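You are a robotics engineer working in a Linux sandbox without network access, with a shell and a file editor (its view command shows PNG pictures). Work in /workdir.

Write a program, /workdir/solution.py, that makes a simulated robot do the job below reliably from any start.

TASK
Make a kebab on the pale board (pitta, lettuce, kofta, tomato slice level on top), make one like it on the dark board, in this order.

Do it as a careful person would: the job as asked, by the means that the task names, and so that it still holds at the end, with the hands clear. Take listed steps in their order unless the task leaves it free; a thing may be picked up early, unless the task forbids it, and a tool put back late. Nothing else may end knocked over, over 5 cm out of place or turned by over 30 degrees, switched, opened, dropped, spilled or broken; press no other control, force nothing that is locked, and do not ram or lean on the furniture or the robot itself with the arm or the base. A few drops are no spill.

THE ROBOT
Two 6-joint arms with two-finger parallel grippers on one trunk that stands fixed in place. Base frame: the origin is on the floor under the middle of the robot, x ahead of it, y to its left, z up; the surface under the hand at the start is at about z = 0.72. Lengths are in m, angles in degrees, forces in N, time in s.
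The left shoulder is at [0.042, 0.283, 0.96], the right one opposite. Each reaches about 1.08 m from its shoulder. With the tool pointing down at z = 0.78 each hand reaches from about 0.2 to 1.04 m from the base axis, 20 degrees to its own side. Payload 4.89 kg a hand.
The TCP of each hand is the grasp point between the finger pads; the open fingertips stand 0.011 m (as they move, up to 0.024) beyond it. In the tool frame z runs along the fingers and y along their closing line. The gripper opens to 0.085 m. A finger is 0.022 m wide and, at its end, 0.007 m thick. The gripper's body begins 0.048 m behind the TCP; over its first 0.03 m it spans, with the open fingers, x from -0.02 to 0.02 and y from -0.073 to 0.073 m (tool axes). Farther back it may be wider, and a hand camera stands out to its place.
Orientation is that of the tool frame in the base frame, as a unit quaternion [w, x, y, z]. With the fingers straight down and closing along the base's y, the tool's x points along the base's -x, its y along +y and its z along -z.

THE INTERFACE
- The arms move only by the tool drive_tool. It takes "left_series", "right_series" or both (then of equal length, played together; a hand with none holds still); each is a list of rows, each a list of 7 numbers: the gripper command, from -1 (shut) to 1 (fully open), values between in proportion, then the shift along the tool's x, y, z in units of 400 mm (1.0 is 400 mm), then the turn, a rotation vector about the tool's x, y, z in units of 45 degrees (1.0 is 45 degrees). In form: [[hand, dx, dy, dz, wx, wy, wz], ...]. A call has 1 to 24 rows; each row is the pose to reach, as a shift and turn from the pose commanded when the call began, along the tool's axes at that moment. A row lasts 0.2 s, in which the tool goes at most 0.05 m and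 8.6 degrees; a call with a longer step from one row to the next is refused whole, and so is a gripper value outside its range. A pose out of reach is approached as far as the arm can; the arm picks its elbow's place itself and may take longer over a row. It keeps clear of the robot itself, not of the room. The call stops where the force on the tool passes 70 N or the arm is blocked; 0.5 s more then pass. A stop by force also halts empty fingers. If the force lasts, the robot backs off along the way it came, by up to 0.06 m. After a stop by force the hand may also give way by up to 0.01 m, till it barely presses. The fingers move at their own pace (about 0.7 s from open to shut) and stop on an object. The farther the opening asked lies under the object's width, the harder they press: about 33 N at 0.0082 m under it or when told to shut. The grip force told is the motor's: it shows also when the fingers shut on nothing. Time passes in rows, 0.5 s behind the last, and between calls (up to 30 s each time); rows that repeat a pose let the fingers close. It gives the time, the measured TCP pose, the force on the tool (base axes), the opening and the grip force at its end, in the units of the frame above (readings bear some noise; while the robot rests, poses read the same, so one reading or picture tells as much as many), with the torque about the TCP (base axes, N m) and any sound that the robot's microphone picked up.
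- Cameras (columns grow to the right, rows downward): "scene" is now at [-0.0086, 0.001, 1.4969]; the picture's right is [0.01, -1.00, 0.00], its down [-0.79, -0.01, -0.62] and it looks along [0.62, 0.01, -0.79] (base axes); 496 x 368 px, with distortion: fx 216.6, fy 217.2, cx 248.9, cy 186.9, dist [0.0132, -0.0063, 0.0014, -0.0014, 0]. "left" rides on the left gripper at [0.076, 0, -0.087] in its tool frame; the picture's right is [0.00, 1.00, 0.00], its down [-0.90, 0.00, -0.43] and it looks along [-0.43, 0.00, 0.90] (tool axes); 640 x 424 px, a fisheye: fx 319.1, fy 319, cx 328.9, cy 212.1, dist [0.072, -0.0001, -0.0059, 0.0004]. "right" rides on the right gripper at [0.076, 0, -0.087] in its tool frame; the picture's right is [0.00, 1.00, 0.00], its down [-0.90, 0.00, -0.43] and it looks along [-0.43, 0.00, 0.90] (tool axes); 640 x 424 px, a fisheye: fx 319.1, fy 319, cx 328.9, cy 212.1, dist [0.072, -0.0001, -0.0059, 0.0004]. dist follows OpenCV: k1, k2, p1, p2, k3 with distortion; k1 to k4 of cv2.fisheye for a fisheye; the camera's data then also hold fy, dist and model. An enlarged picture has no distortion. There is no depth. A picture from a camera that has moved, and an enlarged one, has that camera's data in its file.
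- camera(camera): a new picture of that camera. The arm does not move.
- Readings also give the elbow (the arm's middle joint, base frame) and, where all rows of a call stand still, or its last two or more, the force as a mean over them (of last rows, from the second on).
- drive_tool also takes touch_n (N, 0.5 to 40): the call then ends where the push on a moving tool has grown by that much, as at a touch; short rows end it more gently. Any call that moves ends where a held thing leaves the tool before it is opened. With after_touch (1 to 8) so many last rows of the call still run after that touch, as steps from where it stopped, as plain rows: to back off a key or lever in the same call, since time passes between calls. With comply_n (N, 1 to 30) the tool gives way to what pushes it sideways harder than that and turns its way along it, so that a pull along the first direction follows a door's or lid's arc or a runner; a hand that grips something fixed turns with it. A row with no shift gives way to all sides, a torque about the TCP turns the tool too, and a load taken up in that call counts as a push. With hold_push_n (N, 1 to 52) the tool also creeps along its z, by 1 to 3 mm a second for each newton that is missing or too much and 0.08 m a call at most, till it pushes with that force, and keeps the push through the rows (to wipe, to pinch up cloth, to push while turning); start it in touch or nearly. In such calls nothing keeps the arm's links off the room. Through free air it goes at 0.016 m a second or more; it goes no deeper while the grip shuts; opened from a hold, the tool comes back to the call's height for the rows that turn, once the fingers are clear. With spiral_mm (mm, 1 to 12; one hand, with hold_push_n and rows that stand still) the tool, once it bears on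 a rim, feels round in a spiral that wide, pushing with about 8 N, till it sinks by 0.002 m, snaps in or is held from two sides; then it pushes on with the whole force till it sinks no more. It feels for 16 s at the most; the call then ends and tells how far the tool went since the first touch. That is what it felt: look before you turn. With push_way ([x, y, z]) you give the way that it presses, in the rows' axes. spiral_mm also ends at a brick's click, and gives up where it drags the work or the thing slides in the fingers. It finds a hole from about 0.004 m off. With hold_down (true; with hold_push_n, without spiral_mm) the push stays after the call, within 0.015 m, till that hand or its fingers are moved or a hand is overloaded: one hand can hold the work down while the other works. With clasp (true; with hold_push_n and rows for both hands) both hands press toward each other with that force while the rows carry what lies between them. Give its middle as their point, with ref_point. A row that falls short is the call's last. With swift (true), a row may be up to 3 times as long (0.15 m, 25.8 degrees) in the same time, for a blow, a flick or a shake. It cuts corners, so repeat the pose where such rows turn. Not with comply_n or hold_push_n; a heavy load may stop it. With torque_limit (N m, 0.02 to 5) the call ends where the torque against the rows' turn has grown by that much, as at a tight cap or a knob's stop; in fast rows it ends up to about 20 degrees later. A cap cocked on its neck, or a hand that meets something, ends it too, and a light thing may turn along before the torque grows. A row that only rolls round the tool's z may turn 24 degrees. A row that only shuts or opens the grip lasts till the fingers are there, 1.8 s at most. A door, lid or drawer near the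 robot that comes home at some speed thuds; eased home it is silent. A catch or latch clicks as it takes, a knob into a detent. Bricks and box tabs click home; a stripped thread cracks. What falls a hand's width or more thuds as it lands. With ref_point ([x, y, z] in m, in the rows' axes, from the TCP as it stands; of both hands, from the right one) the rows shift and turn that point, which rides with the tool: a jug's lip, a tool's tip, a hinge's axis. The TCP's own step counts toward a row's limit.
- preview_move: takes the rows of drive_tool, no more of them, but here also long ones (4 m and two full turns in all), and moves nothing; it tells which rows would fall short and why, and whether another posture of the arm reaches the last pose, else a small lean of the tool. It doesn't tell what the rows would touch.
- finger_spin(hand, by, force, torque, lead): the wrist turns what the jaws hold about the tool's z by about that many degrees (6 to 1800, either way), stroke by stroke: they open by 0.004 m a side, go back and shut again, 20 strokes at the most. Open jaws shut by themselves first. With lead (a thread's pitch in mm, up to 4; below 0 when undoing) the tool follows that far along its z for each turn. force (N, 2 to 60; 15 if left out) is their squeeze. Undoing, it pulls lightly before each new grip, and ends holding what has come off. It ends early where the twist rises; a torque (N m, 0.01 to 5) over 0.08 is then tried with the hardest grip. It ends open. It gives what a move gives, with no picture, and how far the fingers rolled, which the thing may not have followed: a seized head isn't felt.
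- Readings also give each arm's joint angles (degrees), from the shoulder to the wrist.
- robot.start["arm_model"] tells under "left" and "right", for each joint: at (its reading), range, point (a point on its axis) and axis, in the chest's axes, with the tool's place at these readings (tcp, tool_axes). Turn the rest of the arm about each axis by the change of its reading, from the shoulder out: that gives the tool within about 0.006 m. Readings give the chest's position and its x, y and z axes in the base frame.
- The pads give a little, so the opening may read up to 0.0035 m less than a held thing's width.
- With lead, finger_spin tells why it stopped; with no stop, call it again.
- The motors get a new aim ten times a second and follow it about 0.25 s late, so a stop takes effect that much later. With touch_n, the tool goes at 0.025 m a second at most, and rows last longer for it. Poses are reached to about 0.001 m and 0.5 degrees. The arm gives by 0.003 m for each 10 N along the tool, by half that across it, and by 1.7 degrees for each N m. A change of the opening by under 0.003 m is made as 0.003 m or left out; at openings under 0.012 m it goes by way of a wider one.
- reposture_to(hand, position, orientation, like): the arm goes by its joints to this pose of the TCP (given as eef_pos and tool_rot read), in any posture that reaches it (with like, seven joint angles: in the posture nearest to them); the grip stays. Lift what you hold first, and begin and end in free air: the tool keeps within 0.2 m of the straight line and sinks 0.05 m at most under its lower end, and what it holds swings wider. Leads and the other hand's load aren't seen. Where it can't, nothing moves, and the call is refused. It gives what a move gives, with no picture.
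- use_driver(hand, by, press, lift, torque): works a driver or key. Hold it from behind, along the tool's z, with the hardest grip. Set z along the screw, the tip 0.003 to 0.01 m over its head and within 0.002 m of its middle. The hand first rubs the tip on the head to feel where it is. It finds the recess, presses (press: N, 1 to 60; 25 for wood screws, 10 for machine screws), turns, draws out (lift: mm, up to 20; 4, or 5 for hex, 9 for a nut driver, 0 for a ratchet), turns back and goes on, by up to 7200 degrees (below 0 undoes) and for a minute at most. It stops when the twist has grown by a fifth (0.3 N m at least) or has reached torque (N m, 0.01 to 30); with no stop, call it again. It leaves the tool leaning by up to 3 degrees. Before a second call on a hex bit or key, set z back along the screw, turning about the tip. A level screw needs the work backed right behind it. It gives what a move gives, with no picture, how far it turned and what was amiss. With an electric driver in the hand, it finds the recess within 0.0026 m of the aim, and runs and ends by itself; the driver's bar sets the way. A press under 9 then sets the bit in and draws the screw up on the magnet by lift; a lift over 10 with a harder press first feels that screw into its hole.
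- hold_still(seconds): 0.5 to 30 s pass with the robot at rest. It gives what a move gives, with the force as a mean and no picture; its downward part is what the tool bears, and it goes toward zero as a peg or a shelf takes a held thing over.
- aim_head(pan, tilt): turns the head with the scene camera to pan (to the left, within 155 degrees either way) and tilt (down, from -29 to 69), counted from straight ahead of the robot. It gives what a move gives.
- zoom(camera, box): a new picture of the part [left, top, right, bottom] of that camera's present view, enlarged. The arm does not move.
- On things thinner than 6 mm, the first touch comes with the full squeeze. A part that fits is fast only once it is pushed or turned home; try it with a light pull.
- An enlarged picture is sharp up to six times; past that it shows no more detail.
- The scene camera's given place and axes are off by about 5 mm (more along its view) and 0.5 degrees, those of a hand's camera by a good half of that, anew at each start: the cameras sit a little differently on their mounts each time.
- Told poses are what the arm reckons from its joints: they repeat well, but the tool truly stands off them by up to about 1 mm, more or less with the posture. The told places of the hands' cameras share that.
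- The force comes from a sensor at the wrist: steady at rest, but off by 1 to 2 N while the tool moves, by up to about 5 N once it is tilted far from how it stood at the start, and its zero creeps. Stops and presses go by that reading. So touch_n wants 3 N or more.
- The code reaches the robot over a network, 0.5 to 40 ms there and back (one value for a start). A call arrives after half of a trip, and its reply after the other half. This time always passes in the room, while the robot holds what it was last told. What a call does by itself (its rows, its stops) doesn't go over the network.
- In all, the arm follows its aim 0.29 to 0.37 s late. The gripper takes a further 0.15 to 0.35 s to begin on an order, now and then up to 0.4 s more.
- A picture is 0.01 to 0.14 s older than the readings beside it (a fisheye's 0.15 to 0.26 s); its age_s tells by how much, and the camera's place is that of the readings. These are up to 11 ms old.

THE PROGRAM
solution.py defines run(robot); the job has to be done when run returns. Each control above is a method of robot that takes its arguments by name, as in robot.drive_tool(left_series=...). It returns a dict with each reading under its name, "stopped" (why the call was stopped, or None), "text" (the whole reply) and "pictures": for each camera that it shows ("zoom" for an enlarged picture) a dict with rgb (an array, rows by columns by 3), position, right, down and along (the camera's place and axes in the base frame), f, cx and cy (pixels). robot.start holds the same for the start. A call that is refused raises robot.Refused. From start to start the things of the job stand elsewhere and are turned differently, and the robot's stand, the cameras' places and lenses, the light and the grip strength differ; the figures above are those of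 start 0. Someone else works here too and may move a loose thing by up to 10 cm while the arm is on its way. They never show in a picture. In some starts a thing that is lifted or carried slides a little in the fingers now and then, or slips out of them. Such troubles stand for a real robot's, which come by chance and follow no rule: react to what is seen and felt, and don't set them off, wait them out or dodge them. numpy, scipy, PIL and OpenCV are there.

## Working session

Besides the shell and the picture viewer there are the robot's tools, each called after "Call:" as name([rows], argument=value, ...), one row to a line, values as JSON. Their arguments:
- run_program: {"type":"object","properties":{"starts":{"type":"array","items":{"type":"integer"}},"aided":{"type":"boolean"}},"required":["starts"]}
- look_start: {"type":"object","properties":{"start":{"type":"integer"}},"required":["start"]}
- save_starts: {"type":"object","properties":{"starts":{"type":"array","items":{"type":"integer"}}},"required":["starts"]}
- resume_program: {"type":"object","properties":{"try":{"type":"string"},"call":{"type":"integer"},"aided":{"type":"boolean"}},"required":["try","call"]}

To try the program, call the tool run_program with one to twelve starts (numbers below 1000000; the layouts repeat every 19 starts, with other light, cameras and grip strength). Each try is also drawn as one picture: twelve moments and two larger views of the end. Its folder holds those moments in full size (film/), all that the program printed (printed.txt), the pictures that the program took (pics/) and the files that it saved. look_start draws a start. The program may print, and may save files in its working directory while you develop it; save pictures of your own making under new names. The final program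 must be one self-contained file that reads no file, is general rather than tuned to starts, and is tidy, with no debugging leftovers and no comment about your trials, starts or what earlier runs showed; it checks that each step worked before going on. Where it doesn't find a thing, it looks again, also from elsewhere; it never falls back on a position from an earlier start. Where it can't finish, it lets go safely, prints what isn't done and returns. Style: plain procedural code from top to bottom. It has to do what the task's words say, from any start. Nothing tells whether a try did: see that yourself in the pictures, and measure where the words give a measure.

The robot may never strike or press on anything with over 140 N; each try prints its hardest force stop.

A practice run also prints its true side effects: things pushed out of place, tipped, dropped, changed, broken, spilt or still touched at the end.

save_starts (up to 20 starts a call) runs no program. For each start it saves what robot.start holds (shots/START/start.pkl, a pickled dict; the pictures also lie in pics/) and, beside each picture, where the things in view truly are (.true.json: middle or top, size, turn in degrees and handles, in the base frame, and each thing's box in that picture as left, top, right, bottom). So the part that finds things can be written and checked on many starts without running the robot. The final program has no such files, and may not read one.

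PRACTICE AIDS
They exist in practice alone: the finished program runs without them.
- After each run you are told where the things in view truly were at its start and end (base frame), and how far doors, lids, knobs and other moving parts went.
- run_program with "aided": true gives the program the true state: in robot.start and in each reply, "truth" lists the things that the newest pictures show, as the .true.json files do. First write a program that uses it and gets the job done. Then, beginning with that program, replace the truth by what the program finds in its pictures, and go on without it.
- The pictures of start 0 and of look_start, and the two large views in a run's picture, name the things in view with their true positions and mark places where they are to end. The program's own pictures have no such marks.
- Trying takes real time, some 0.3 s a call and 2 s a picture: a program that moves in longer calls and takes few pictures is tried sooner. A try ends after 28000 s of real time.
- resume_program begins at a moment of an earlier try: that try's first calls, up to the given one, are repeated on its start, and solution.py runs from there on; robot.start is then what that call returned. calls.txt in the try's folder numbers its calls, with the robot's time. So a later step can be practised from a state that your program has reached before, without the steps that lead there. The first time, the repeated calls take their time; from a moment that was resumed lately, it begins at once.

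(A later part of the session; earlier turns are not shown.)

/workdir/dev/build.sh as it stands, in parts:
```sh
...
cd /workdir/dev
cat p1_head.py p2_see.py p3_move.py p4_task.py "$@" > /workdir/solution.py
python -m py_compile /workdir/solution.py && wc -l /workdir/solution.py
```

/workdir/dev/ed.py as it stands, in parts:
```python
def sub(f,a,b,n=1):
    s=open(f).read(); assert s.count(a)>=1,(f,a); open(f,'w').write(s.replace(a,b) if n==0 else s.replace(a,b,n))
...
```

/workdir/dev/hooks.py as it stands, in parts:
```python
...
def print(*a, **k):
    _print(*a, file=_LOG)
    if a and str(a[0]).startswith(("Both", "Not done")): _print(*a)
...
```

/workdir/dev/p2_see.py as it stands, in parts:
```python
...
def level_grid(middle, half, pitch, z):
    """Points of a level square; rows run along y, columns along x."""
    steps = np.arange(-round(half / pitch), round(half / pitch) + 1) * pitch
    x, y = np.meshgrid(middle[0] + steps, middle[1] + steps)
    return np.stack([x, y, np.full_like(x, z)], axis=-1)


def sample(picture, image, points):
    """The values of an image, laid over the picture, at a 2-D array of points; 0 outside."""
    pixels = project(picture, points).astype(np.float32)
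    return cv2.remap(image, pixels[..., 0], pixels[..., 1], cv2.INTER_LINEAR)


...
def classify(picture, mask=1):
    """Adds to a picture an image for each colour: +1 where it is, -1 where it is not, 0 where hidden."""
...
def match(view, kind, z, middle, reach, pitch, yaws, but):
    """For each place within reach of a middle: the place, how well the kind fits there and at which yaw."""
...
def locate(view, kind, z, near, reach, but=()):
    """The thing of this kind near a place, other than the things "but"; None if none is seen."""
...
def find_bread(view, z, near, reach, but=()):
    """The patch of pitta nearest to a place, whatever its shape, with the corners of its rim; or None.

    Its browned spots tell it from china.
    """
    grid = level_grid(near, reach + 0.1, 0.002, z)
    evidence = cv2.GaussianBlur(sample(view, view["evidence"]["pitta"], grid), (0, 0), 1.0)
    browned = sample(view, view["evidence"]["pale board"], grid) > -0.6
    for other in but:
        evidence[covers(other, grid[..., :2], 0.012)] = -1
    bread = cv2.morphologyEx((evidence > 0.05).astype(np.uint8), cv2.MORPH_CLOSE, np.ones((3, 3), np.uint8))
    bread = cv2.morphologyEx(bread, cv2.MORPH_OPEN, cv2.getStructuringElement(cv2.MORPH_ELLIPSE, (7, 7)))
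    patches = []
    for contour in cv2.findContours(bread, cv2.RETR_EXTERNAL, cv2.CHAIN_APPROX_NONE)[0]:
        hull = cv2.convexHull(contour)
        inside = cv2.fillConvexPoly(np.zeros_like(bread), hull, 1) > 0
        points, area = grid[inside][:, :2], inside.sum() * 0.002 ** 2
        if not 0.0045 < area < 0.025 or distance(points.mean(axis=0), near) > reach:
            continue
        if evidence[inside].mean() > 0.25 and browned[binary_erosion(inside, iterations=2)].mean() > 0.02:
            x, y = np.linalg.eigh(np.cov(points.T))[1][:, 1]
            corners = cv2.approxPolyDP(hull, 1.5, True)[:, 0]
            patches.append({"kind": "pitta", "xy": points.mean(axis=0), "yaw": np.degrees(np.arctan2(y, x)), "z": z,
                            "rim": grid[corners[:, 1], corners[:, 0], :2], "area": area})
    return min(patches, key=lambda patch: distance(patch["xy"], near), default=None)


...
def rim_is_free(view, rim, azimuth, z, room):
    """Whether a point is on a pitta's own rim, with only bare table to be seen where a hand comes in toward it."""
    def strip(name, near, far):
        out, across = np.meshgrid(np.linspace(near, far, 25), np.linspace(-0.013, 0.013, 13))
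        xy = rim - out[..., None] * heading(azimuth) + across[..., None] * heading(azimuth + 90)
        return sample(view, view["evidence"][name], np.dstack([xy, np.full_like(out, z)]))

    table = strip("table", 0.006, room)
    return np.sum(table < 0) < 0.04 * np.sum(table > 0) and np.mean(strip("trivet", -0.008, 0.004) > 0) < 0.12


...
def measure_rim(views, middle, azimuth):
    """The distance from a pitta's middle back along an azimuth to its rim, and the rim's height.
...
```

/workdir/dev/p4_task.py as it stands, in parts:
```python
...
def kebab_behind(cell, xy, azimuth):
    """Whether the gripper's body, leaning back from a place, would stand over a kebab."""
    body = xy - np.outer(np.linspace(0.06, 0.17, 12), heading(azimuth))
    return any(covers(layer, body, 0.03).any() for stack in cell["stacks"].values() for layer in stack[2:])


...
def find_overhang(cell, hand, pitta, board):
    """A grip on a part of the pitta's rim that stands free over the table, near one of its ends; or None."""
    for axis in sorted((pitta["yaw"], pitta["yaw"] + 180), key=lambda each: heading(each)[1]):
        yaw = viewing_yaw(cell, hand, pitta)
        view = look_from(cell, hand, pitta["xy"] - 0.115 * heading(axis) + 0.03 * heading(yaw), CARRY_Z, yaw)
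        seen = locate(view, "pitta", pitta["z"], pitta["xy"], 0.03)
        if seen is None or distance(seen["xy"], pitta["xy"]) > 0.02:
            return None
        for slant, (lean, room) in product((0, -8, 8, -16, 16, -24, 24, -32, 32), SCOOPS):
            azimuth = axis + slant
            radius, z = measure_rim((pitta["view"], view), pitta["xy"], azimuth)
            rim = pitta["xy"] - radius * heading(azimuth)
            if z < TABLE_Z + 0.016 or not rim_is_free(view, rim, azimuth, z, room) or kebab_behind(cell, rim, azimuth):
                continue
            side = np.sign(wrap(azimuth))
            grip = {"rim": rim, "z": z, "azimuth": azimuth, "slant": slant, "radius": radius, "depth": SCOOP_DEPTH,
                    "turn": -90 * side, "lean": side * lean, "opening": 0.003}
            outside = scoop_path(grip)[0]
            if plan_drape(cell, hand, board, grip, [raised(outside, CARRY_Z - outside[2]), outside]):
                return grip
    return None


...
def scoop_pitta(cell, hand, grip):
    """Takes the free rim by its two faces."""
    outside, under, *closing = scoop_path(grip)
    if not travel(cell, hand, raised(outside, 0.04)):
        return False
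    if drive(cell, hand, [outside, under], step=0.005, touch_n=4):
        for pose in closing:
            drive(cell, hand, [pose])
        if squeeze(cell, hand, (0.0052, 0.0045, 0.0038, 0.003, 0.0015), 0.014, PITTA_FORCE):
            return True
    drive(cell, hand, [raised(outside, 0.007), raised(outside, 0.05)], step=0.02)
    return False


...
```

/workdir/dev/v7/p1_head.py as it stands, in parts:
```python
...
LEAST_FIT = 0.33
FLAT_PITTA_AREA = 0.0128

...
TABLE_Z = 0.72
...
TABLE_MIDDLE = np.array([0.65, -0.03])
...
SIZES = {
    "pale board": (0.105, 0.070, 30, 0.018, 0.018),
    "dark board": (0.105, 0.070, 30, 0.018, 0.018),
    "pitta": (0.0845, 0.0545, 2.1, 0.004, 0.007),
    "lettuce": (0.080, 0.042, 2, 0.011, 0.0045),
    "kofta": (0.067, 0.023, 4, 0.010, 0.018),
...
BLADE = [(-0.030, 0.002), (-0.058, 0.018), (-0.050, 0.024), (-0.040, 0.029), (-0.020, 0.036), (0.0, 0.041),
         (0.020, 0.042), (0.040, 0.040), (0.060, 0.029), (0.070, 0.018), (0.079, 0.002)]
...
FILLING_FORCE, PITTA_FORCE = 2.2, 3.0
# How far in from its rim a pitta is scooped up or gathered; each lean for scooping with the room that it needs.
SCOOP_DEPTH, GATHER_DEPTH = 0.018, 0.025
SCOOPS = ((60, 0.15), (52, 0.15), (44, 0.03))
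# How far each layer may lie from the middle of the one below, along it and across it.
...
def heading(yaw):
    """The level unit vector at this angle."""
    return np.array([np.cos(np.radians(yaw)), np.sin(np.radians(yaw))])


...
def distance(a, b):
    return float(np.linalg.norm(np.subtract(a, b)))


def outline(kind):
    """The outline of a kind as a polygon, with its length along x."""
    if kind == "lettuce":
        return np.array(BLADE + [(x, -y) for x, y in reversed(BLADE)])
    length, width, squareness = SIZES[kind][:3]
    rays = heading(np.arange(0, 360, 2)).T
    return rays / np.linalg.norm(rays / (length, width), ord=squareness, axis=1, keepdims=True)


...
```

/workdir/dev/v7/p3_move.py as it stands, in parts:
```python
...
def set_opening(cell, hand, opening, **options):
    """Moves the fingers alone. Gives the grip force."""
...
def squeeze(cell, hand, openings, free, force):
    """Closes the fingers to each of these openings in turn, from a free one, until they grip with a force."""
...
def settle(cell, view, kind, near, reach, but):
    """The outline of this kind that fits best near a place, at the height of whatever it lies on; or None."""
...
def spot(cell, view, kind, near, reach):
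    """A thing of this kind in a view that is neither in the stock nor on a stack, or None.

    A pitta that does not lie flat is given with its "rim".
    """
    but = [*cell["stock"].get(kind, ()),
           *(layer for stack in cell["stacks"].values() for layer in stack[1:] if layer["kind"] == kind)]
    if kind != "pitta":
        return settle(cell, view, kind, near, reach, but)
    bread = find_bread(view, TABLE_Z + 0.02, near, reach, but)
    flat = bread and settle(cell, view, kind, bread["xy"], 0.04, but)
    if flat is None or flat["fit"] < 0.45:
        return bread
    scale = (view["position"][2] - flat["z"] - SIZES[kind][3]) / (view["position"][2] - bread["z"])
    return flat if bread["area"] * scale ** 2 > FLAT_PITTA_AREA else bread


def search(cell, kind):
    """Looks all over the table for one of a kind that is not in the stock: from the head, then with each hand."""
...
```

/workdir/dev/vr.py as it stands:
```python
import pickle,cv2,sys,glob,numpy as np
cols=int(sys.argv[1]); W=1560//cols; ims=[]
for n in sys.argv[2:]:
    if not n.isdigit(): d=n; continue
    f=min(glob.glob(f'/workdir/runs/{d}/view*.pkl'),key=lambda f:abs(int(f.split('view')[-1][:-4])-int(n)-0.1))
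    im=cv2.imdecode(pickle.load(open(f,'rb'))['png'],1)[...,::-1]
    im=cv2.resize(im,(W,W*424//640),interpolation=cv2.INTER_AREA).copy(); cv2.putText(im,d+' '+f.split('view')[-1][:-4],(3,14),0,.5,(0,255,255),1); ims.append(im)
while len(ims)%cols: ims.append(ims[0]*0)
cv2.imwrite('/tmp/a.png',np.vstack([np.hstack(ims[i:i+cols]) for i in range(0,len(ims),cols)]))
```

View /tmp/a.png

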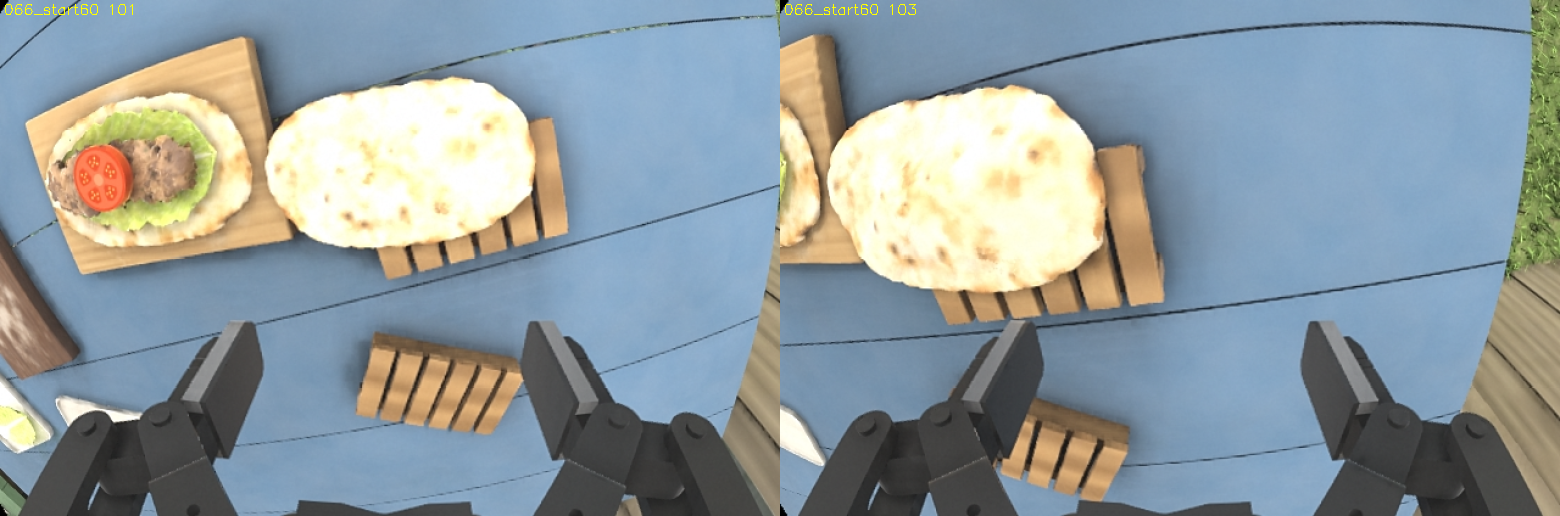

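```bash
cd /workdir/dev; cat > rimtest.py <<'EOF'
# evaluates candidate rim tests on all saved overhang views
import re,glob,pickle,sys,os,numpy as np,cv2
src=open('p1_head.py').read()+open('p2_see.py').read()
exec(src)
def load(f):
    d=pickle.load(open(f,'rb')); p=dict(d['picture']); p['rgb']=cv2.imdecode(d['png'],1)
    m=1 if d['mask'] is None else np.unpackbits(d['mask'])[:p['rgb'].shape[0]*p['rgb'].shape[1]].reshape(p['rgb'].shape[:2])
    return classify(p,m)
for d in sorted(glob.glob('/workdir/runs/'+sys.argv[1])):
    L=open(d+'/log.txt').read().split('\n'); cams=[]; last=None; done=set()
    for l in L:
        m=re.match(r'\s+#(\d+) t=\S+ camera',l)
        if m: cams.append(int(m[1]))
        m=re.match(r' inspect: pitta \[\s*(\S+)\s+(\S+?)\s*\] yaw (\S+) z (\S+)',l)
        if m: last=(np.array([float(m[1]),float(m[2])]),float(m[3]),cams[-1])
        if l.startswith(' find_overhang: {'):
            az=float(re.search(r"'azimuth': np.float64\(([-\d.]+)",l)[1]); sl=float(re.search(r"'slant': ([-\d.]+)",l)[1])
            v0=load(f'{d}/view{last[2]:03d}.pkl'); v1=load(f'{d}/view{cams[-1]:03d}.pkl')
            out=[]
            for slant in (0,-8,8,-16,16,-24,24,-32,32):
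                a=az-sl+slant
                r,z=measure_rim((v0,v1),last[0],a); rim=last[0]-r*heading(a)
                r0=1/np.linalg.norm(heading(slant)/SIZES['pitta'][:2],ord=2.1)
                o,c=np.meshgrid(np.linspace(0.003,0.02,18),np.linspace(-0.02,0.02,21))
                xy=rim-o[...,None]*heading(a)+c[...,None]*heading(a+90)
                t=sample(v1,v1['evidence']['table'],np.dstack([xy,np.full_like(o,z)]))
                near=np.sum(t<0)/max(1,np.sum(t!=0))
                free=z>=TABLE_Z+0.016 and rim_is_free(v1,rim,a,z,0.03)
                if slant==sl or (out and out[0][0]=='!') : out.append(('!' if (r-r0>0.009 or near>0.1 or not free) else '')+f'{slant}:{(r-r0)*1000:.1f}/{near:.2f}/{z:.3f}')
                if out and out[-1][0]!='!': break
            print(d[14:],' '.join(out))
EOF
python rimtest.py '066_*'
```

```text
066_start57 0:4.0/0.00/0.743
066_start57 !0:3.5/0.00/0.749 -8:4.3/0.00/0.751
066_start58 0:2.0/0.00/0.748
066_start58 0:2.5/0.00/0.748
066_start59 0:4.0/0.00/0.747
066_start59 0:3.5/0.00/0.745
066_start60 0:2.0/0.00/0.751
066_start60 !0:16.0/0.00/0.745 !-8:19.8/0.04/0.746 !8:16.8/0.00/0.742 !-16:27.8/0.11/0.746 !16:0.3/0.34/0.749 !-24:40.7/0.02/0.745 24:0.7/0.07/0.748
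066_start61 0:2.0/0.00/0.750
066_start61 24:3.7/0.00/0.748
066_start62 0:1.5/0.00/0.752
066_start62 -8:2.8/0.00/0.752
066_start63 0:4.5/0.00/0.743
066_start63 0:4.5/0.00/0.745
066_start64 0:3.5/0.00/0.745
066_start64 0:2.0/0.00/0.751
066_start65 -8:2.3/0.00/0.750
066_start65 0:4.0/0.00/0.746
066_start66 0:2.5/0.00/0.747
066_start66 0:3.0/0.00/0.748
066_start66 0:5.0/0.00/0.749
066_start67 0:1.0/0.00/0.752
066_start67 -8:4.3/0.00/0.747
066_start68 0:4.5/0.00/0.742
066_start68 0:2.0/0.00/0.752
```

```bash
cd /workdir/dev; python - <<'EOF'
import re,glob
out=[]
for d in sorted(glob.glob('/workdir/runs/0[4-6]*_start*')):
    try: L=open(d+'/log.txt').read().split('\n')
    except: continue
    w=None
    for l in L:
        m=re.match(r'\s+#(\d+) t=([\d.]+) ([lr]) rows.* w ([\d.]+) gf ([\d.]+)',l)
        if m: w=(float(m[4]),float(m[5]))
        if l.startswith(' scoop_pitta: True'): out.append((w,d[14:]))
out.sort(); print(len(out), out[-8:], out[:3])
EOF
```

```text
103 [((0.0029, 2.4), '053_start27'), ((0.0029, 2.5), '063_start43'), ((0.0029, 2.6), '042_start27'), ((0.0029, 3.3), '042_start27'), ((0.0029, 3.7), '066_start68'), ((0.0032, 2.6), '063_start26'), ((0.0036, 2.2), '065_start40'), ((0.0089, 27.6), '066_start60')] [((0.0, 24.4), '042_start22'), ((0.0003, 22.4), '066_start57'), ((0.0003, 25.6), '042_start19')]
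```

```bash
cd /workdir/dev; python - <<'EOF'
from ed import *
sub('p1_head.py','FLAT_PITTA_AREA = 0.0128','FLAT_PITTA_AREA = 0.0118')
sub('p1_head.py','''SCOOP_DEPTH, GATHER_DEPTH = 0.018, 0.025
''','''SCOOP_DEPTH, GATHER_DEPTH = 0.018, 0.025
''')
sub('p1_head.py','''def outline(kind):
    """The outline of a kind as a polygon, with its length along x."""
    if kind == "lettuce":
        return np.array(BLADE + [(x, -y) for x, y in reversed(BLADE)])
    length, width, squareness = SIZES[kind][:3]
    rays = heading(np.arange(0, 360, 2)).T
    return rays / np.linalg.norm(rays / (length, width), ord=squareness, axis=1, keepdims=True)
''','''def radius_of(kind, angle):
    """The distance from a kind's middle to its outline, at an angle to its length."""
    length, width, squareness = SIZES[kind][:3]
    return 1 / np.linalg.norm(heading(angle).T / (length, width), ord=squareness, axis=-1)


def outline(kind):
    """The outline of a kind as a polygon, with its length along x."""
    if kind == "lettuce":
        return np.array(BLADE + [(x, -y) for x, y in reversed(BLADE)])
    angles = np.arange(0, 360, 2)
    return (radius_of(kind, angles) * heading(angles)).T
''')
sub('p2_see.py','''    def strip(name, near, far):
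        out, across = np.meshgrid(np.linspace(near, far, 25), np.linspace(-0.013, 0.013, 13))
''','''    def strip(name, near, far, half=0.013):
        out, across = np.meshgrid(np.linspace(near, far, 25), np.linspace(-half, half, 13))
''')
sub('p2_see.py','''    table = strip("table", 0.006, room)
    return np.sum(table < 0) < 0.04 * np.sum(table > 0) and np.mean(strip("trivet", -0.008, 0.004) > 0) < 0.12
''','''    way, beside = strip("table", 0.006, room), strip("table", 0.003, 0.02, 0.02)
    bare = np.sum(way < 0) < 0.04 * np.sum(way > 0) and np.sum(beside < 0) < 0.16 * np.sum(beside > 0)
    return bare and np.mean(strip("trivet", -0.008, 0.004) > 0) < 0.12
''')
sub('p4_task.py','''            if z < TABLE_Z + 0.016 or not rim_is_free(view, rim, azimuth, z, room) or kebab_behind(cell, rim, azimuth):
                continue
''','''            if z < TABLE_Z + 0.016 or radius > radius_of("pitta", slant) + 0.009:
                continue
            if not rim_is_free(view, rim, azimuth, z, room) or kebab_behind(cell, rim, azimuth):
                continue
''')
sub('p4_task.py','''    """Takes the free rim by its two faces."""''','''    """Takes the free rim by its two faces. Backs out if nothing, or something thicker than a pitta, is gripped."""''')
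sub('p4_task.py','''        if squeeze(cell, hand, (0.0052, 0.0045, 0.0038, 0.003, 0.0015), 0.014, PITTA_FORCE):
            return True
''','''        gripped = squeeze(cell, hand, (0.0052, 0.0045, 0.0038, 0.003, 0.0015), 0.014, PITTA_FORCE)
        if gripped and cell["reading"][hand + "_width"] < 0.0065:
            return True
        set_opening(cell, hand, 0.02)
''')
EOF
grep -n "FLAT_PITTA_AREA" p*.py; ./build.sh hooks.py; ./rg.sh 066_start59 95 125 50
```

```text
p1_head.py:21:FLAT_PITTA_AREA = 0.0118
p3_move.py:211:    return flat if bread["area"] * scale ** 2 > FLAT_PITTA_AREA else bread
1199 /workdir/solution.py
 #95 r x1 p [0.8388, -0.0035, 0.766] w 0.0609 gf 0.0 
 #96 r x11 p [0.8388, -0.0036, 0.7427] w 0.0612 gf 0.0 STOP 11 touch
 #97 r x1 p [0.8398, -0.0035, 0.7477] w 0.0612 gf 0.0 
 #98 r x1 p [0.84, -0.0043, 0.7482] w 0.04 gf 4.3 
 pick_filling: tomato [ 0.84 -0.004] yaw 0 z 0.7242 fit 0.87 | err [-1. 0.] tz 0.729
 #99 r x15 p [0.5649, 0.1966, 0.8424] w 0.04 gf 3.5 
 T tomato slice [0.565, 0.196, 0.822] top 0.827
 follow_stack: True kofta [0.4849 0.2267] yaw 90 z 0.7495 fit 0.56 | err [ 0.9 -0.3] tz 0.756
 approach_stack: True
 slid: None
 #101 r x3 p [0.4846, 0.2263, 0.8148] w 0.04 gf 3.7 
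 T tomato slice [0.484, 0.226, 0.795] top 0.799
 #102 r x6 p [0.4846, 0.2266, 0.7927] w 0.04 gf 3.6 
 T tomato slice [0.484, 0.226, 0.772] top 0.777
 #103 r x1 p [0.4846, 0.2266, 0.7927] w 0.056 gf 0.0 
 T leaf [0.483, 0.231, 0.749] yaw -90.0 tilt 2
 #104 r x3 p [0.4846, 0.2264, 0.823] w 0.056 gf 0.0 
 #105 r x3 p [0.4847, 0.1964, 0.8785] w 0.0847 gf 0.0 
 spot: tomato [0.4849 0.2257] yaw 0 z 0.7675 fit 0.80 | err [ 0.9 -0.3] tz 0.769
 lies_right: True
 add_layer: True
 #107 r x18 p [0.4505, -0.5606, 1.0108] w 0.0847 gf 0.2 
 #108 l x4 p [0.5621, 0.4745, 0.8994] w 0.0853 gf 0.1 
 spot: None
 #110 l x3 p [0.5621, 0.4745, 0.9996] w 0.0853 gf 0.1 
 spot: None
 inspect: None
 #112 l x4 p [0.4505, 0.5594, 1.0116] w 0.0853 gf 0.1 
 spot: pitta [0.5339 0.464 ] yaw 112 z 0.7480 fit 0.74 | err [-2.1 -7. ] tz 0.751
 search: pitta [0.5339 0.464 ] yaw 112 z 0.7480 fit 0.74 | err [-2.1 -7. ] tz 0.751
 #115 l x4 p [0.5611, 0.4742, 0.8996] w 0.0853 gf 0.0 
 spot: pitta [0.5379 0.469 ] yaw 112 z 0.7480 fit 0.77 | err [ 1.9 -2. ] tz 0.751
 #117 l x4 p [0.5222, 0.5863, 0.8312] w 0.0853 gf 0.1 
 measure_rim: ((0.0885), (0.743))
 find_overhang: {rim: ([0.5048, 0.551 ]), z: (0.743), azimuth: (292.0), slant: 0, radius: (0.0885), depth: 0.018, turn: (90.0), lean: (-60.0), opening: 0.003}
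 #120 l x9 p [0.4986, 0.5667, 0.8007] w 0.0464 gf 0.1 
 #121 l x14 p [0.5075, 0.5432, 0.7602] w 0.0464 gf 0.1 
 #122 l x1 p [0.5054, 0.5493, 0.7622] w 0.0284 gf 0.1 
 #123 l x1 p [0.5039, 0.553, 0.7642] w 0.0145 gf 0.0 
 #124 l x1 p [0.5039, 0.553, 0.7643] w 0.0029 gf 1.0 
 #125 l x1 p [0.5039, 0.5529, 0.7643] w 0.0139 gf 0.2 
```

```bash
cd /workdir/dev; python vr.py 3 066_start59 109 111 116; cat > t1.py <<'EOF'
import re,glob,pickle,sys,os,numpy as np,cv2
exec(open('p1_head.py').read()+open('p2_see.py').read())
def load(f):
    d=pickle.load(open(f,'rb')); p=dict(d['picture']); p['rgb']=cv2.imdecode(d['png'],1)
    m=1 if d['mask'] is None else np.unpackbits(d['mask'])[:p['rgb'].shape[0]*p['rgb'].shape[1]].reshape(p['rgb'].shape[:2])
    return classify(p,m)
for n in (109,111,116):
    view=load(f'/workdir/runs/066_start59/view{n:03d}.pkl'); near=np.array([0.536,0.47]); z=TABLE_Z+0.02
    grid = level_grid(near, 0.22, 0.002, z)
    evidence = cv2.GaussianBlur(sample(view, view["evidence"]["pitta"], grid), (0, 0), 1.0)
    browned = sample(view, view["evidence"]["pale board"], grid) > -0.6
    bread = cv2.morphologyEx((evidence > 0.05).astype(np.uint8), cv2.MORPH_CLOSE, np.ones((3, 3), np.uint8))
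    bread = cv2.morphologyEx(bread, cv2.MORPH_OPEN, cv2.getStructuringElement(cv2.MORPH_ELLIPSE, (7, 7)))
    for contour in cv2.findContours(bread, cv2.RETR_EXTERNAL, cv2.CHAIN_APPROX_NONE)[0]:
        hull = cv2.convexHull(contour)
        inside = cv2.fillConvexPoly(np.zeros_like(bread), hull, 1) > 0
        print(n, inside.sum()*4e-6, evidence[inside].mean(), browned[binary_erosion(inside, iterations=2)].mean())
    t=locate(view,'pitta',0.748,near,0.1); print(t)
EOF
python t1.py
```

```text
109 0.01698 0.8283165 0.01411764705882353
109 0.0003 0.6832565 0.0
{'kind': 'pitta', 'xy': array([0.539, 0.468]), 'yaw': np.float64(112.0), 'z': 0.748, 'fit': 0.7710793018341064}
111 0.016752 0.8597029 0.008488063660477453
111 0.000188 0.6548147 0.0
{'kind': 'pitta', 'xy': array([0.536, 0.47 ]), 'yaw': np.float64(112.0), 'z': 0.748, 'fit': 0.7272959351539612}
116 0.016936 0.8347219 0.02962768746722601
116 0.000296 0.72850347 0.0
{'kind': 'pitta', 'xy': array([0.538, 0.469]), 'yaw': np.float64(112.0), 'z': 0.748, 'fit': 0.7746955752372742}
```

View /tmp/a.png

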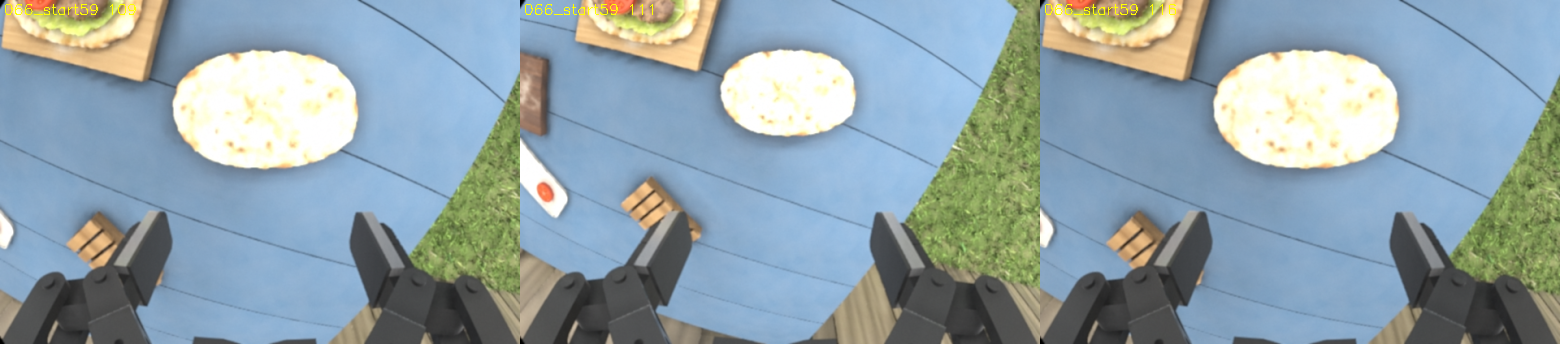

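```bash
cd /workdir/dev; cat > t2.py <<'EOF'
import re,glob,pickle,sys,os,numpy as np,cv2
from multiprocessing import Pool
exec(open('p1_head.py').read()+open('p2_see.py').read())
cv2.setNumThreads(1)
def work(f):
    d=pickle.load(open(f,'rb')); p=dict(d['picture']); p['rgb']=cv2.imdecode(d['png'],1)
    m=1 if d['mask'] is None else np.unpackbits(d['mask'])[:p['rgb'].shape[0]*p['rgb'].shape[1]].reshape(p['rgb'].shape[:2])
    view=classify(p,m); out=[]
    near=np.array(p['position'][:2]) if d['mask'] is not None else TABLE_MIDDLE
    grid = level_grid(near, 0.3 if d['mask'] is not None else 0.7, 0.002, TABLE_Z+0.02)
    evidence = cv2.GaussianBlur(sample(view, view["evidence"]["pitta"], grid), (0, 0), 1.0)
    pb = sample(view, view["evidence"]["pale board"], grid)
    rgb = sample(view, cv2.GaussianBlur(p['rgb'],(0,0),1.0), grid).astype(float)+1
    bread = cv2.morphologyEx((evidence > 0.05).astype(np.uint8), cv2.MORPH_CLOSE, np.ones((3, 3), np.uint8))
    bread = cv2.morphologyEx(bread, cv2.MORPH_OPEN, cv2.getStructuringElement(cv2.MORPH_ELLIPSE, (7, 7)))
    for contour in cv2.findContours(bread, cv2.RETR_EXTERNAL, cv2.CHAIN_APPROX_NONE)[0]:
        inside = cv2.fillConvexPoly(np.zeros_like(bread), cv2.convexHull(contour), 1) > 0
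        area=inside.sum()*4e-6; xy=grid[inside][:,:2].mean(0)
        if not 0.0045<area<0.025 or evidence[inside].mean()<=0.25 or distance(xy,near)>(0.22 if d['mask'] is not None else 0.6): continue
        T=[t for t in d['truth'] or [] if t['name'] in('warm pitta','white fillings tray','white tomato dish')]
        if not T: continue
        t=min(T,key=lambda t:distance(t['centre'][:2],xy))
        er=binary_erosion(inside, iterations=2)
        y=np.log(rgb[...,2]/rgb[...,0])[er&(evidence>0)]
        l=locate(view,'pitta',0.742,xy,0.03)
        out.append((f[14:],t['name'],distance(t['centre'][:2],xy),area,(pb>-0.6)[er].mean(),(pb>-0.8)[er].mean(),np.mean(y<np.median(y)-0.06),l['fit'] if l else 0))
    return out
if __name__=='__main__':
    fs=sorted(glob.glob('/workdir/runs/066_*/view*.pkl'))+sorted(glob.glob('/workdir/runs/06[0-5]_*/view*.pkl'))[::2]
    print(len(fs))
    with Pool(2) as P: R=[r for o in P.map(work,fs,8) for r in o]
    pickle.dump(R,open('/tmp/t2.pkl','wb'))
EOF
time timeout 570 python t2.py; python - <<'EOF'
import pickle,numpy as np
R=pickle.load(open('/tmp/t2.pkl','rb'))
P=[r for r in R if r[1]=='warm pitta' and r[2]<0.04]; C=[r for r in R if r[1]!='warm pitta']
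print(len(P),len(C))
for k,n in ((4,'br.6'),(5,'br.8'),(6,'yel'),(7,'fit')):
    print(n,'pitta',np.percentile([r[k] for r in P],[0,1,5,25,50]).round(3),'china',np.percentile([r[k] for r in C],[50,75,95,99,100]).round(3))
for r in sorted(P,key=lambda r:r[4])[:10]: print(r[0],np.round(r[2:],3))
print()
for r in sorted(C,key=lambda r:-r[7])[:6]: print(r[0],r[1],np.round(r[2:],3))
EOF
```

```text
887
353 36
br.6 pitta [0.009 0.017 0.041 0.08  0.118] china [0.    0.002 0.018 0.023 0.025]
br.8 pitta [0.011 0.023 0.061 0.101 0.142] china [0.    0.004 0.02  0.024 0.025]
yel pitta [0.034 0.077 0.1   0.188 0.213] china [0.044 0.165 0.185 0.212 0.22 ]
fit pitta [0.    0.    0.203 0.536 0.611] china [0.    0.393 0.456 0.471 0.472]
066_start59/view111.pkl [0.001 0.017 0.009 0.011 0.221 0.626]
066_start60/view020.pkl [0.006 0.016 0.014 0.021 0.269 0.654]
066_start59/view161.pkl [0.006 0.016 0.014 0.02  0.261 0.732]
066_start59/view109.pkl [0.005 0.017 0.015 0.017 0.241 0.637]
066_start59/view118.pkl [0.009 0.018 0.018 0.024 0.199 0.572]
066_start59/view163.pkl [0.004 0.015 0.024 0.03  0.273 0.713]
066_start60/view193.pkl [0.006 0.014 0.025 0.034 0.259 0.621]
066_start60/view101.pkl [0.005 0.016 0.025 0.031 0.27  0.735]
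066_start64/view006.pkl [0.005 0.017 0.027 0.031 0.241 0.618]
066_start60/view006.pkl [0.003 0.017 0.029 0.036 0.259 0.576]

066_start64/view200.pkl white tomato dish [0.004 0.016 0.    0.    0.176 0.472]
064_start52/view394.pkl white tomato dish [0.011 0.014 0.    0.    0.001 0.469]
065_start26/view258.pkl white tomato dish [0.007 0.016 0.    0.    0.005 0.451]
065_start49/view183.pkl white tomato dish [0.017 0.014 0.    0.    0.044 0.429]
065_start52/view435.pkl white tomato dish [0.012 0.014 0.    0.    0.    0.428]
066_start59/view211.pkl white tomato dish [0.007 0.014 0.025 0.025 0.199 0.425]
real	0m57.586s
user	1m43.411s
sys	0m9.393s
```

```bash
cd /workdir/dev; python - <<'EOF'
from ed import *
sub('p3_move.py','''    if kind != "pitta":
        return settle(cell, view, kind, near, reach, but)
    bread =''','''    thing = settle(cell, view, kind, near, reach, but)
    if kind != "pitta" or thing and thing["fit"] > 0.56:
        return thing
    bread =''')
sub('p2_see.py','iterations=2)].mean() > 0.02:','iterations=2)].mean() > 0.026:')
EOF
./build.sh hooks.py; ./rg.sh 066_start66 108 135 44; ./rg.sh 066_start67 0 400 1000 | grep -n -B22 -A8 "LOST\|23\.[0-9] *$" | head -70
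```

```text
1200 /workdir/solution.py
 #109 r x12 p [0.4483, -0.5598, 1.0112] w 0.0851 gf 0.1 
 #110 l x11 p [0.7385, 0.1998, 0.8972] w 0.0849 gf 0.1 
 spot: pitta [0.6994 0.1943] yaw 107 z 0.7480 fit 0.73 | err [-0.6 -0.7] tz 0.751
 #112 l x4 p [0.6937, 0.3139, 0.8298] w 0.0849 gf 0.0 
 measure_rim: ((0.0875), (0.748))
 find_overhang: {rim: ([0.6738, 0.278 ]), z: (0.748), azimuth: (287.0), slant: 0, radius: (0.0875), depth: 0.018, turn: (90.0), lean: (-60.0), opening: 0.003}
 #115 l x9 p [0.6685, 0.2954, 0.8017] w 0.046 gf 0.0 
 #116 l x15 p [0.6753, 0.2712, 0.7613] w 0.046 gf 0.1 
 #117 l x1 p [0.6731, 0.2772, 0.7633] w 0.0281 gf 0.1 
 #118 l x1 p [0.6719, 0.2815, 0.7624] w 0.014 gf 0.0 
 #119 l x1 p [0.672, 0.281, 0.7631] w 0.0012 gf 18.3 
 #120 l x13 p [0.706, 0.1742, 0.9436] w 0.0048 gf 0.2 STOP 12 LOST
 lift_pitta: False
 #121 l x2 p [0.735, 0.1797, 0.8992] w 0.0849 gf 0.0 
 spot: pitta [0.7024 0.1947] yaw 105 z 0.7480 fit 0.64 | err [-0.6 -1.3] tz 0.751
 #123 l x4 p [0.7015, 0.3143, 0.8317] w 0.0849 gf 0.0 
 measure_rim: ((0.0895), (0.748))
 find_overhang: {rim: ([0.6792, 0.2812]), z: (0.748), azimuth: (285.0), slant: 0, radius: (0.0895), depth: 0.018, turn: (90.0), lean: (-60.0), opening: 0.003}
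 #126 l x9 p [0.6745, 0.2984, 0.8031] w 0.046 gf 0.1 
 #127 l x14 p [0.6813, 0.2735, 0.763] w 0.046 gf 0.1 
 #128 l x1 p [0.6791, 0.2799, 0.7652] w 0.0281 gf 0.1 
 #129 l x1 p [0.678, 0.2841, 0.7641] w 0.014 gf 0.0 
 #130 l x1 p [0.6781, 0.284, 0.7645] w 0.0012 gf 17.1 
 #131 l x13 p [0.7067, 0.1766, 0.9795] w 0.0007 gf 16.7 
 T pitta [0.706, 0.179, 0.857] top 0.97
 #133 l x12 p [0.5673, -0.2061, 0.9795] w 0.0007 gf 17.0 
 T pitta [0.569, -0.222, 0.859] top 0.97
 follow_stack: True dark board [ 0.564 -0.205] yaw 94 z 0.7200 fit 0.77 | err [-2. -3.] tz 0.729 yaw -86.0
68- #42 l x1 p [0.4985, 0.3406, 0.8839] w 0.022 gf 0.0 
69- #43 l x3 p [0.4896, 0.3541, 0.9025] w 0.022 gf 0.1 
70- #44 l x1 p [0.4895, 0.3541, 0.9026] w 0.0 gf 29.7 
71- #45 l x1 p [0.4895, 0.3541, 0.9027] w 0.022 gf 0.0 
72- #46 r x22 p [0.4817, -0.4111, 0.9738] w 0.0848 gf 0.1 
73- #47 r x6 p [0.4522, -0.5607, 1.0102] w 0.0848 gf 0.0 
74- #48 l x6 p [0.4979, 0.3411, 0.9082] w 0.022 gf 0.1 
75- leave_pitta: None
76- spot: pitta [0.5926 0.1924] yaw 123 z 0.7380 fit 0.57 | err [-3.4 3.4] tz 0.741
77- #50 l x6 p [0.6191, 0.2105, 0.8894] w 0.0853 gf 0.0 
78- spot: pitta [0.5938 0.1952] yaw 127 z 0.7380 fit 0.58 | err [-2.2 6.2] tz 0.741
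79- lies_right: True
80- add_layer: True
81- #52 l x10 p [0.4495, 0.5605, 1.0105] w 0.0853 gf 0.1 
82- #53 r x12 p [0.7855, -0.3484, 0.8327] w 0.0848 gf 0.0 
83- spot: lettuce [ 0.769 -0.315] yaw 93 z 0.7240 fit 0.80 | err [1. 1.] tz 0.732 yaw -87.0
84- choose_grip: {cost: 1.337, along: -0.006, turn: 0, width: 0.078, across: 0.0, opening: 0.085}
85- #55 r x3 p [0.7708, -0.3214, 0.7729] w 0.0848 gf 0.0 
86- spot: lettuce [ 0.769 -0.313] yaw 93 z 0.7240 fit 0.85 | err [1. 3.] tz 0.732 yaw -87.0
87- #57 r x1 p [0.7708, -0.3187, 0.7548] w 0.0848 gf 0.1 
88- #58 r x11 p [0.771, -0.3188, 0.7349] w 0.0848 gf 0.3 STOP 10 touch
89- #59 r x1 p [0.7686, -0.3187, 0.7403] w 0.0848 gf 0.1 
90: #60 r x1 p [0.7689, -0.3187, 0.7404] w 0.0776 gf 0.0 STOP 1 LOST
91- #61 r x1 p [0.7688, -0.3186, 0.7404] w 0.0853 gf 0.2 
92- #62 r x1 p [0.7691, -0.3187, 0.7411] w 0.0743 gf 6.1 
93- pick_filling: lettuce [ 0.769 -0.313] yaw 93 z 0.7239 fit 0.85 | err [0. 4.] tz 0.732 yaw -86.0
94- #63 r x14 p [0.5114, 0.0958, 0.836] w 0.0743 gf 4.5 
95- T leaf [0.51, 0.097, 0.826] yaw -52.0 tilt 1
96- follow_stack: True pitta [0.5938 0.1952] yaw 127 z 0.7380 fit 0.58 | err [-2.2 6.2] tz 0.741
97- approach_stack: True
98- slid: None
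--
216- lies_right: True
217- add_layer: True
218- #151 l x15 p [0.4477, 0.5597, 1.0119] w 0.0853 gf 0.0 
219- #152 r x12 p [0.8834, -0.3432, 0.8322] w 0.0853 gf 0.1 
220- spot: lettuce [ 0.87 -0.31] yaw 93 z 0.7240 fit 0.82 | err [1. 1.] tz 0.732 yaw -87.0
221- choose_grip: {cost: 0.739, along: -0.006, turn: 0, width: 0.078, across: 0.0, opening: 0.085}
222- #154 r x3 p [0.8713, -0.3165, 0.7755] w 0.0853 gf 0.1 
223- spot: lettuce [ 0.869 -0.309] yaw 93 z 0.7240 fit 0.86 | err [0. 2.] tz 0.732 yaw -87.0
224- #156 r x1 p [0.8705, -0.3153, 0.7577] w 0.0853 gf 0.1 
225- #157 r x11 p [0.8705, -0.3153, 0.7426] w 0.0853 gf 0.0 STOP 8 touch
226- #158 r x5 p [0.8568, -0.3161, 0.7441] w 0.0853 gf 0.0 
227- T leaf [0.862, -0.31, 0.732] yaw -88.0 tilt 0
228- #159 r x1 p [0.8566, -0.3158, 0.768] w 0.0853 gf 0.0 
229- pick_filling: None
230- #160 r x3 p [0.8723, -0.3397, 0.8354] w 0.0853 gf 0.1 
231- spot: lettuce [ 0.862 -0.309] yaw 93 z 0.7240 fit 0.83 | err [0. 1.] tz 0.732 yaw -88.0
232- choose_grip: {cost: 0.779, along: -0.006, turn: 0, width: 0.078, across: 0.0, opening: 0.085}
233- #162 r x3 p [0.8626, -0.3148, 0.7745] w 0.0853 gf 0.0 
234- spot: lettuce [ 0.862 -0.308] yaw 92 z 0.7240 fit 0.85 | err [0. 2.] tz 0.732 yaw -88.0
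235- #164 r x1 p [0.8624, -0.3139, 0.7567] w 0.0853 gf 0.1 
236- #165 r x11 p [0.8625, -0.3143, 0.7372] w 0.0853 gf 0.1 STOP 10 touch
237- #166 r x1 p [0.8612, -0.3132, 0.742] w 0.0853 gf 0.0 
238: #167 r x1 p [0.8615, -0.3132, 0.7448] w 0.072 gf 23.4 
239- pick_filling: lettuce [ 0.862 -0.308] yaw 92 z 0.7260 fit 0.85 | err [-1. 3.] tz 0.732 yaw -88.0
240: #168 r x13 p [0.8622, -0.3132, 0.8117] w 0.0748 gf 0.0 STOP 3 LOST
241- approach_stack: False
242- #170 r x2 p [0.8627, -0.3432, 0.8353] w 0.0848 gf 0.0 
243- spot: lettuce [ 0.8631 -0.3102] yaw 91 z 0.7240 fit 0.81 | err [0.1 0.8] tz 0.732 yaw -88.0
244- choose_grip: {cost: 0.739, along: -0.006, turn: 0, width: 0.078, across: 0.0, opening: 0.085}
245- #172 r x3 p [0.8631, -0.3163, 0.7754] w 0.0848 gf 0.1 
246- spot: lettuce [ 0.8631 -0.3092] yaw 91 z 0.7240 fit 0.81 | err [0.1 1.8] tz 0.732 yaw -88.0
247- #174 r x1 p [0.8629, -0.3149, 0.7575] w 0.0848 gf 0.1 
248- #175 r x11 p [0.8628, -0.3153, 0.7404] w 0.0848 gf 0.1 STOP 9 touch
```

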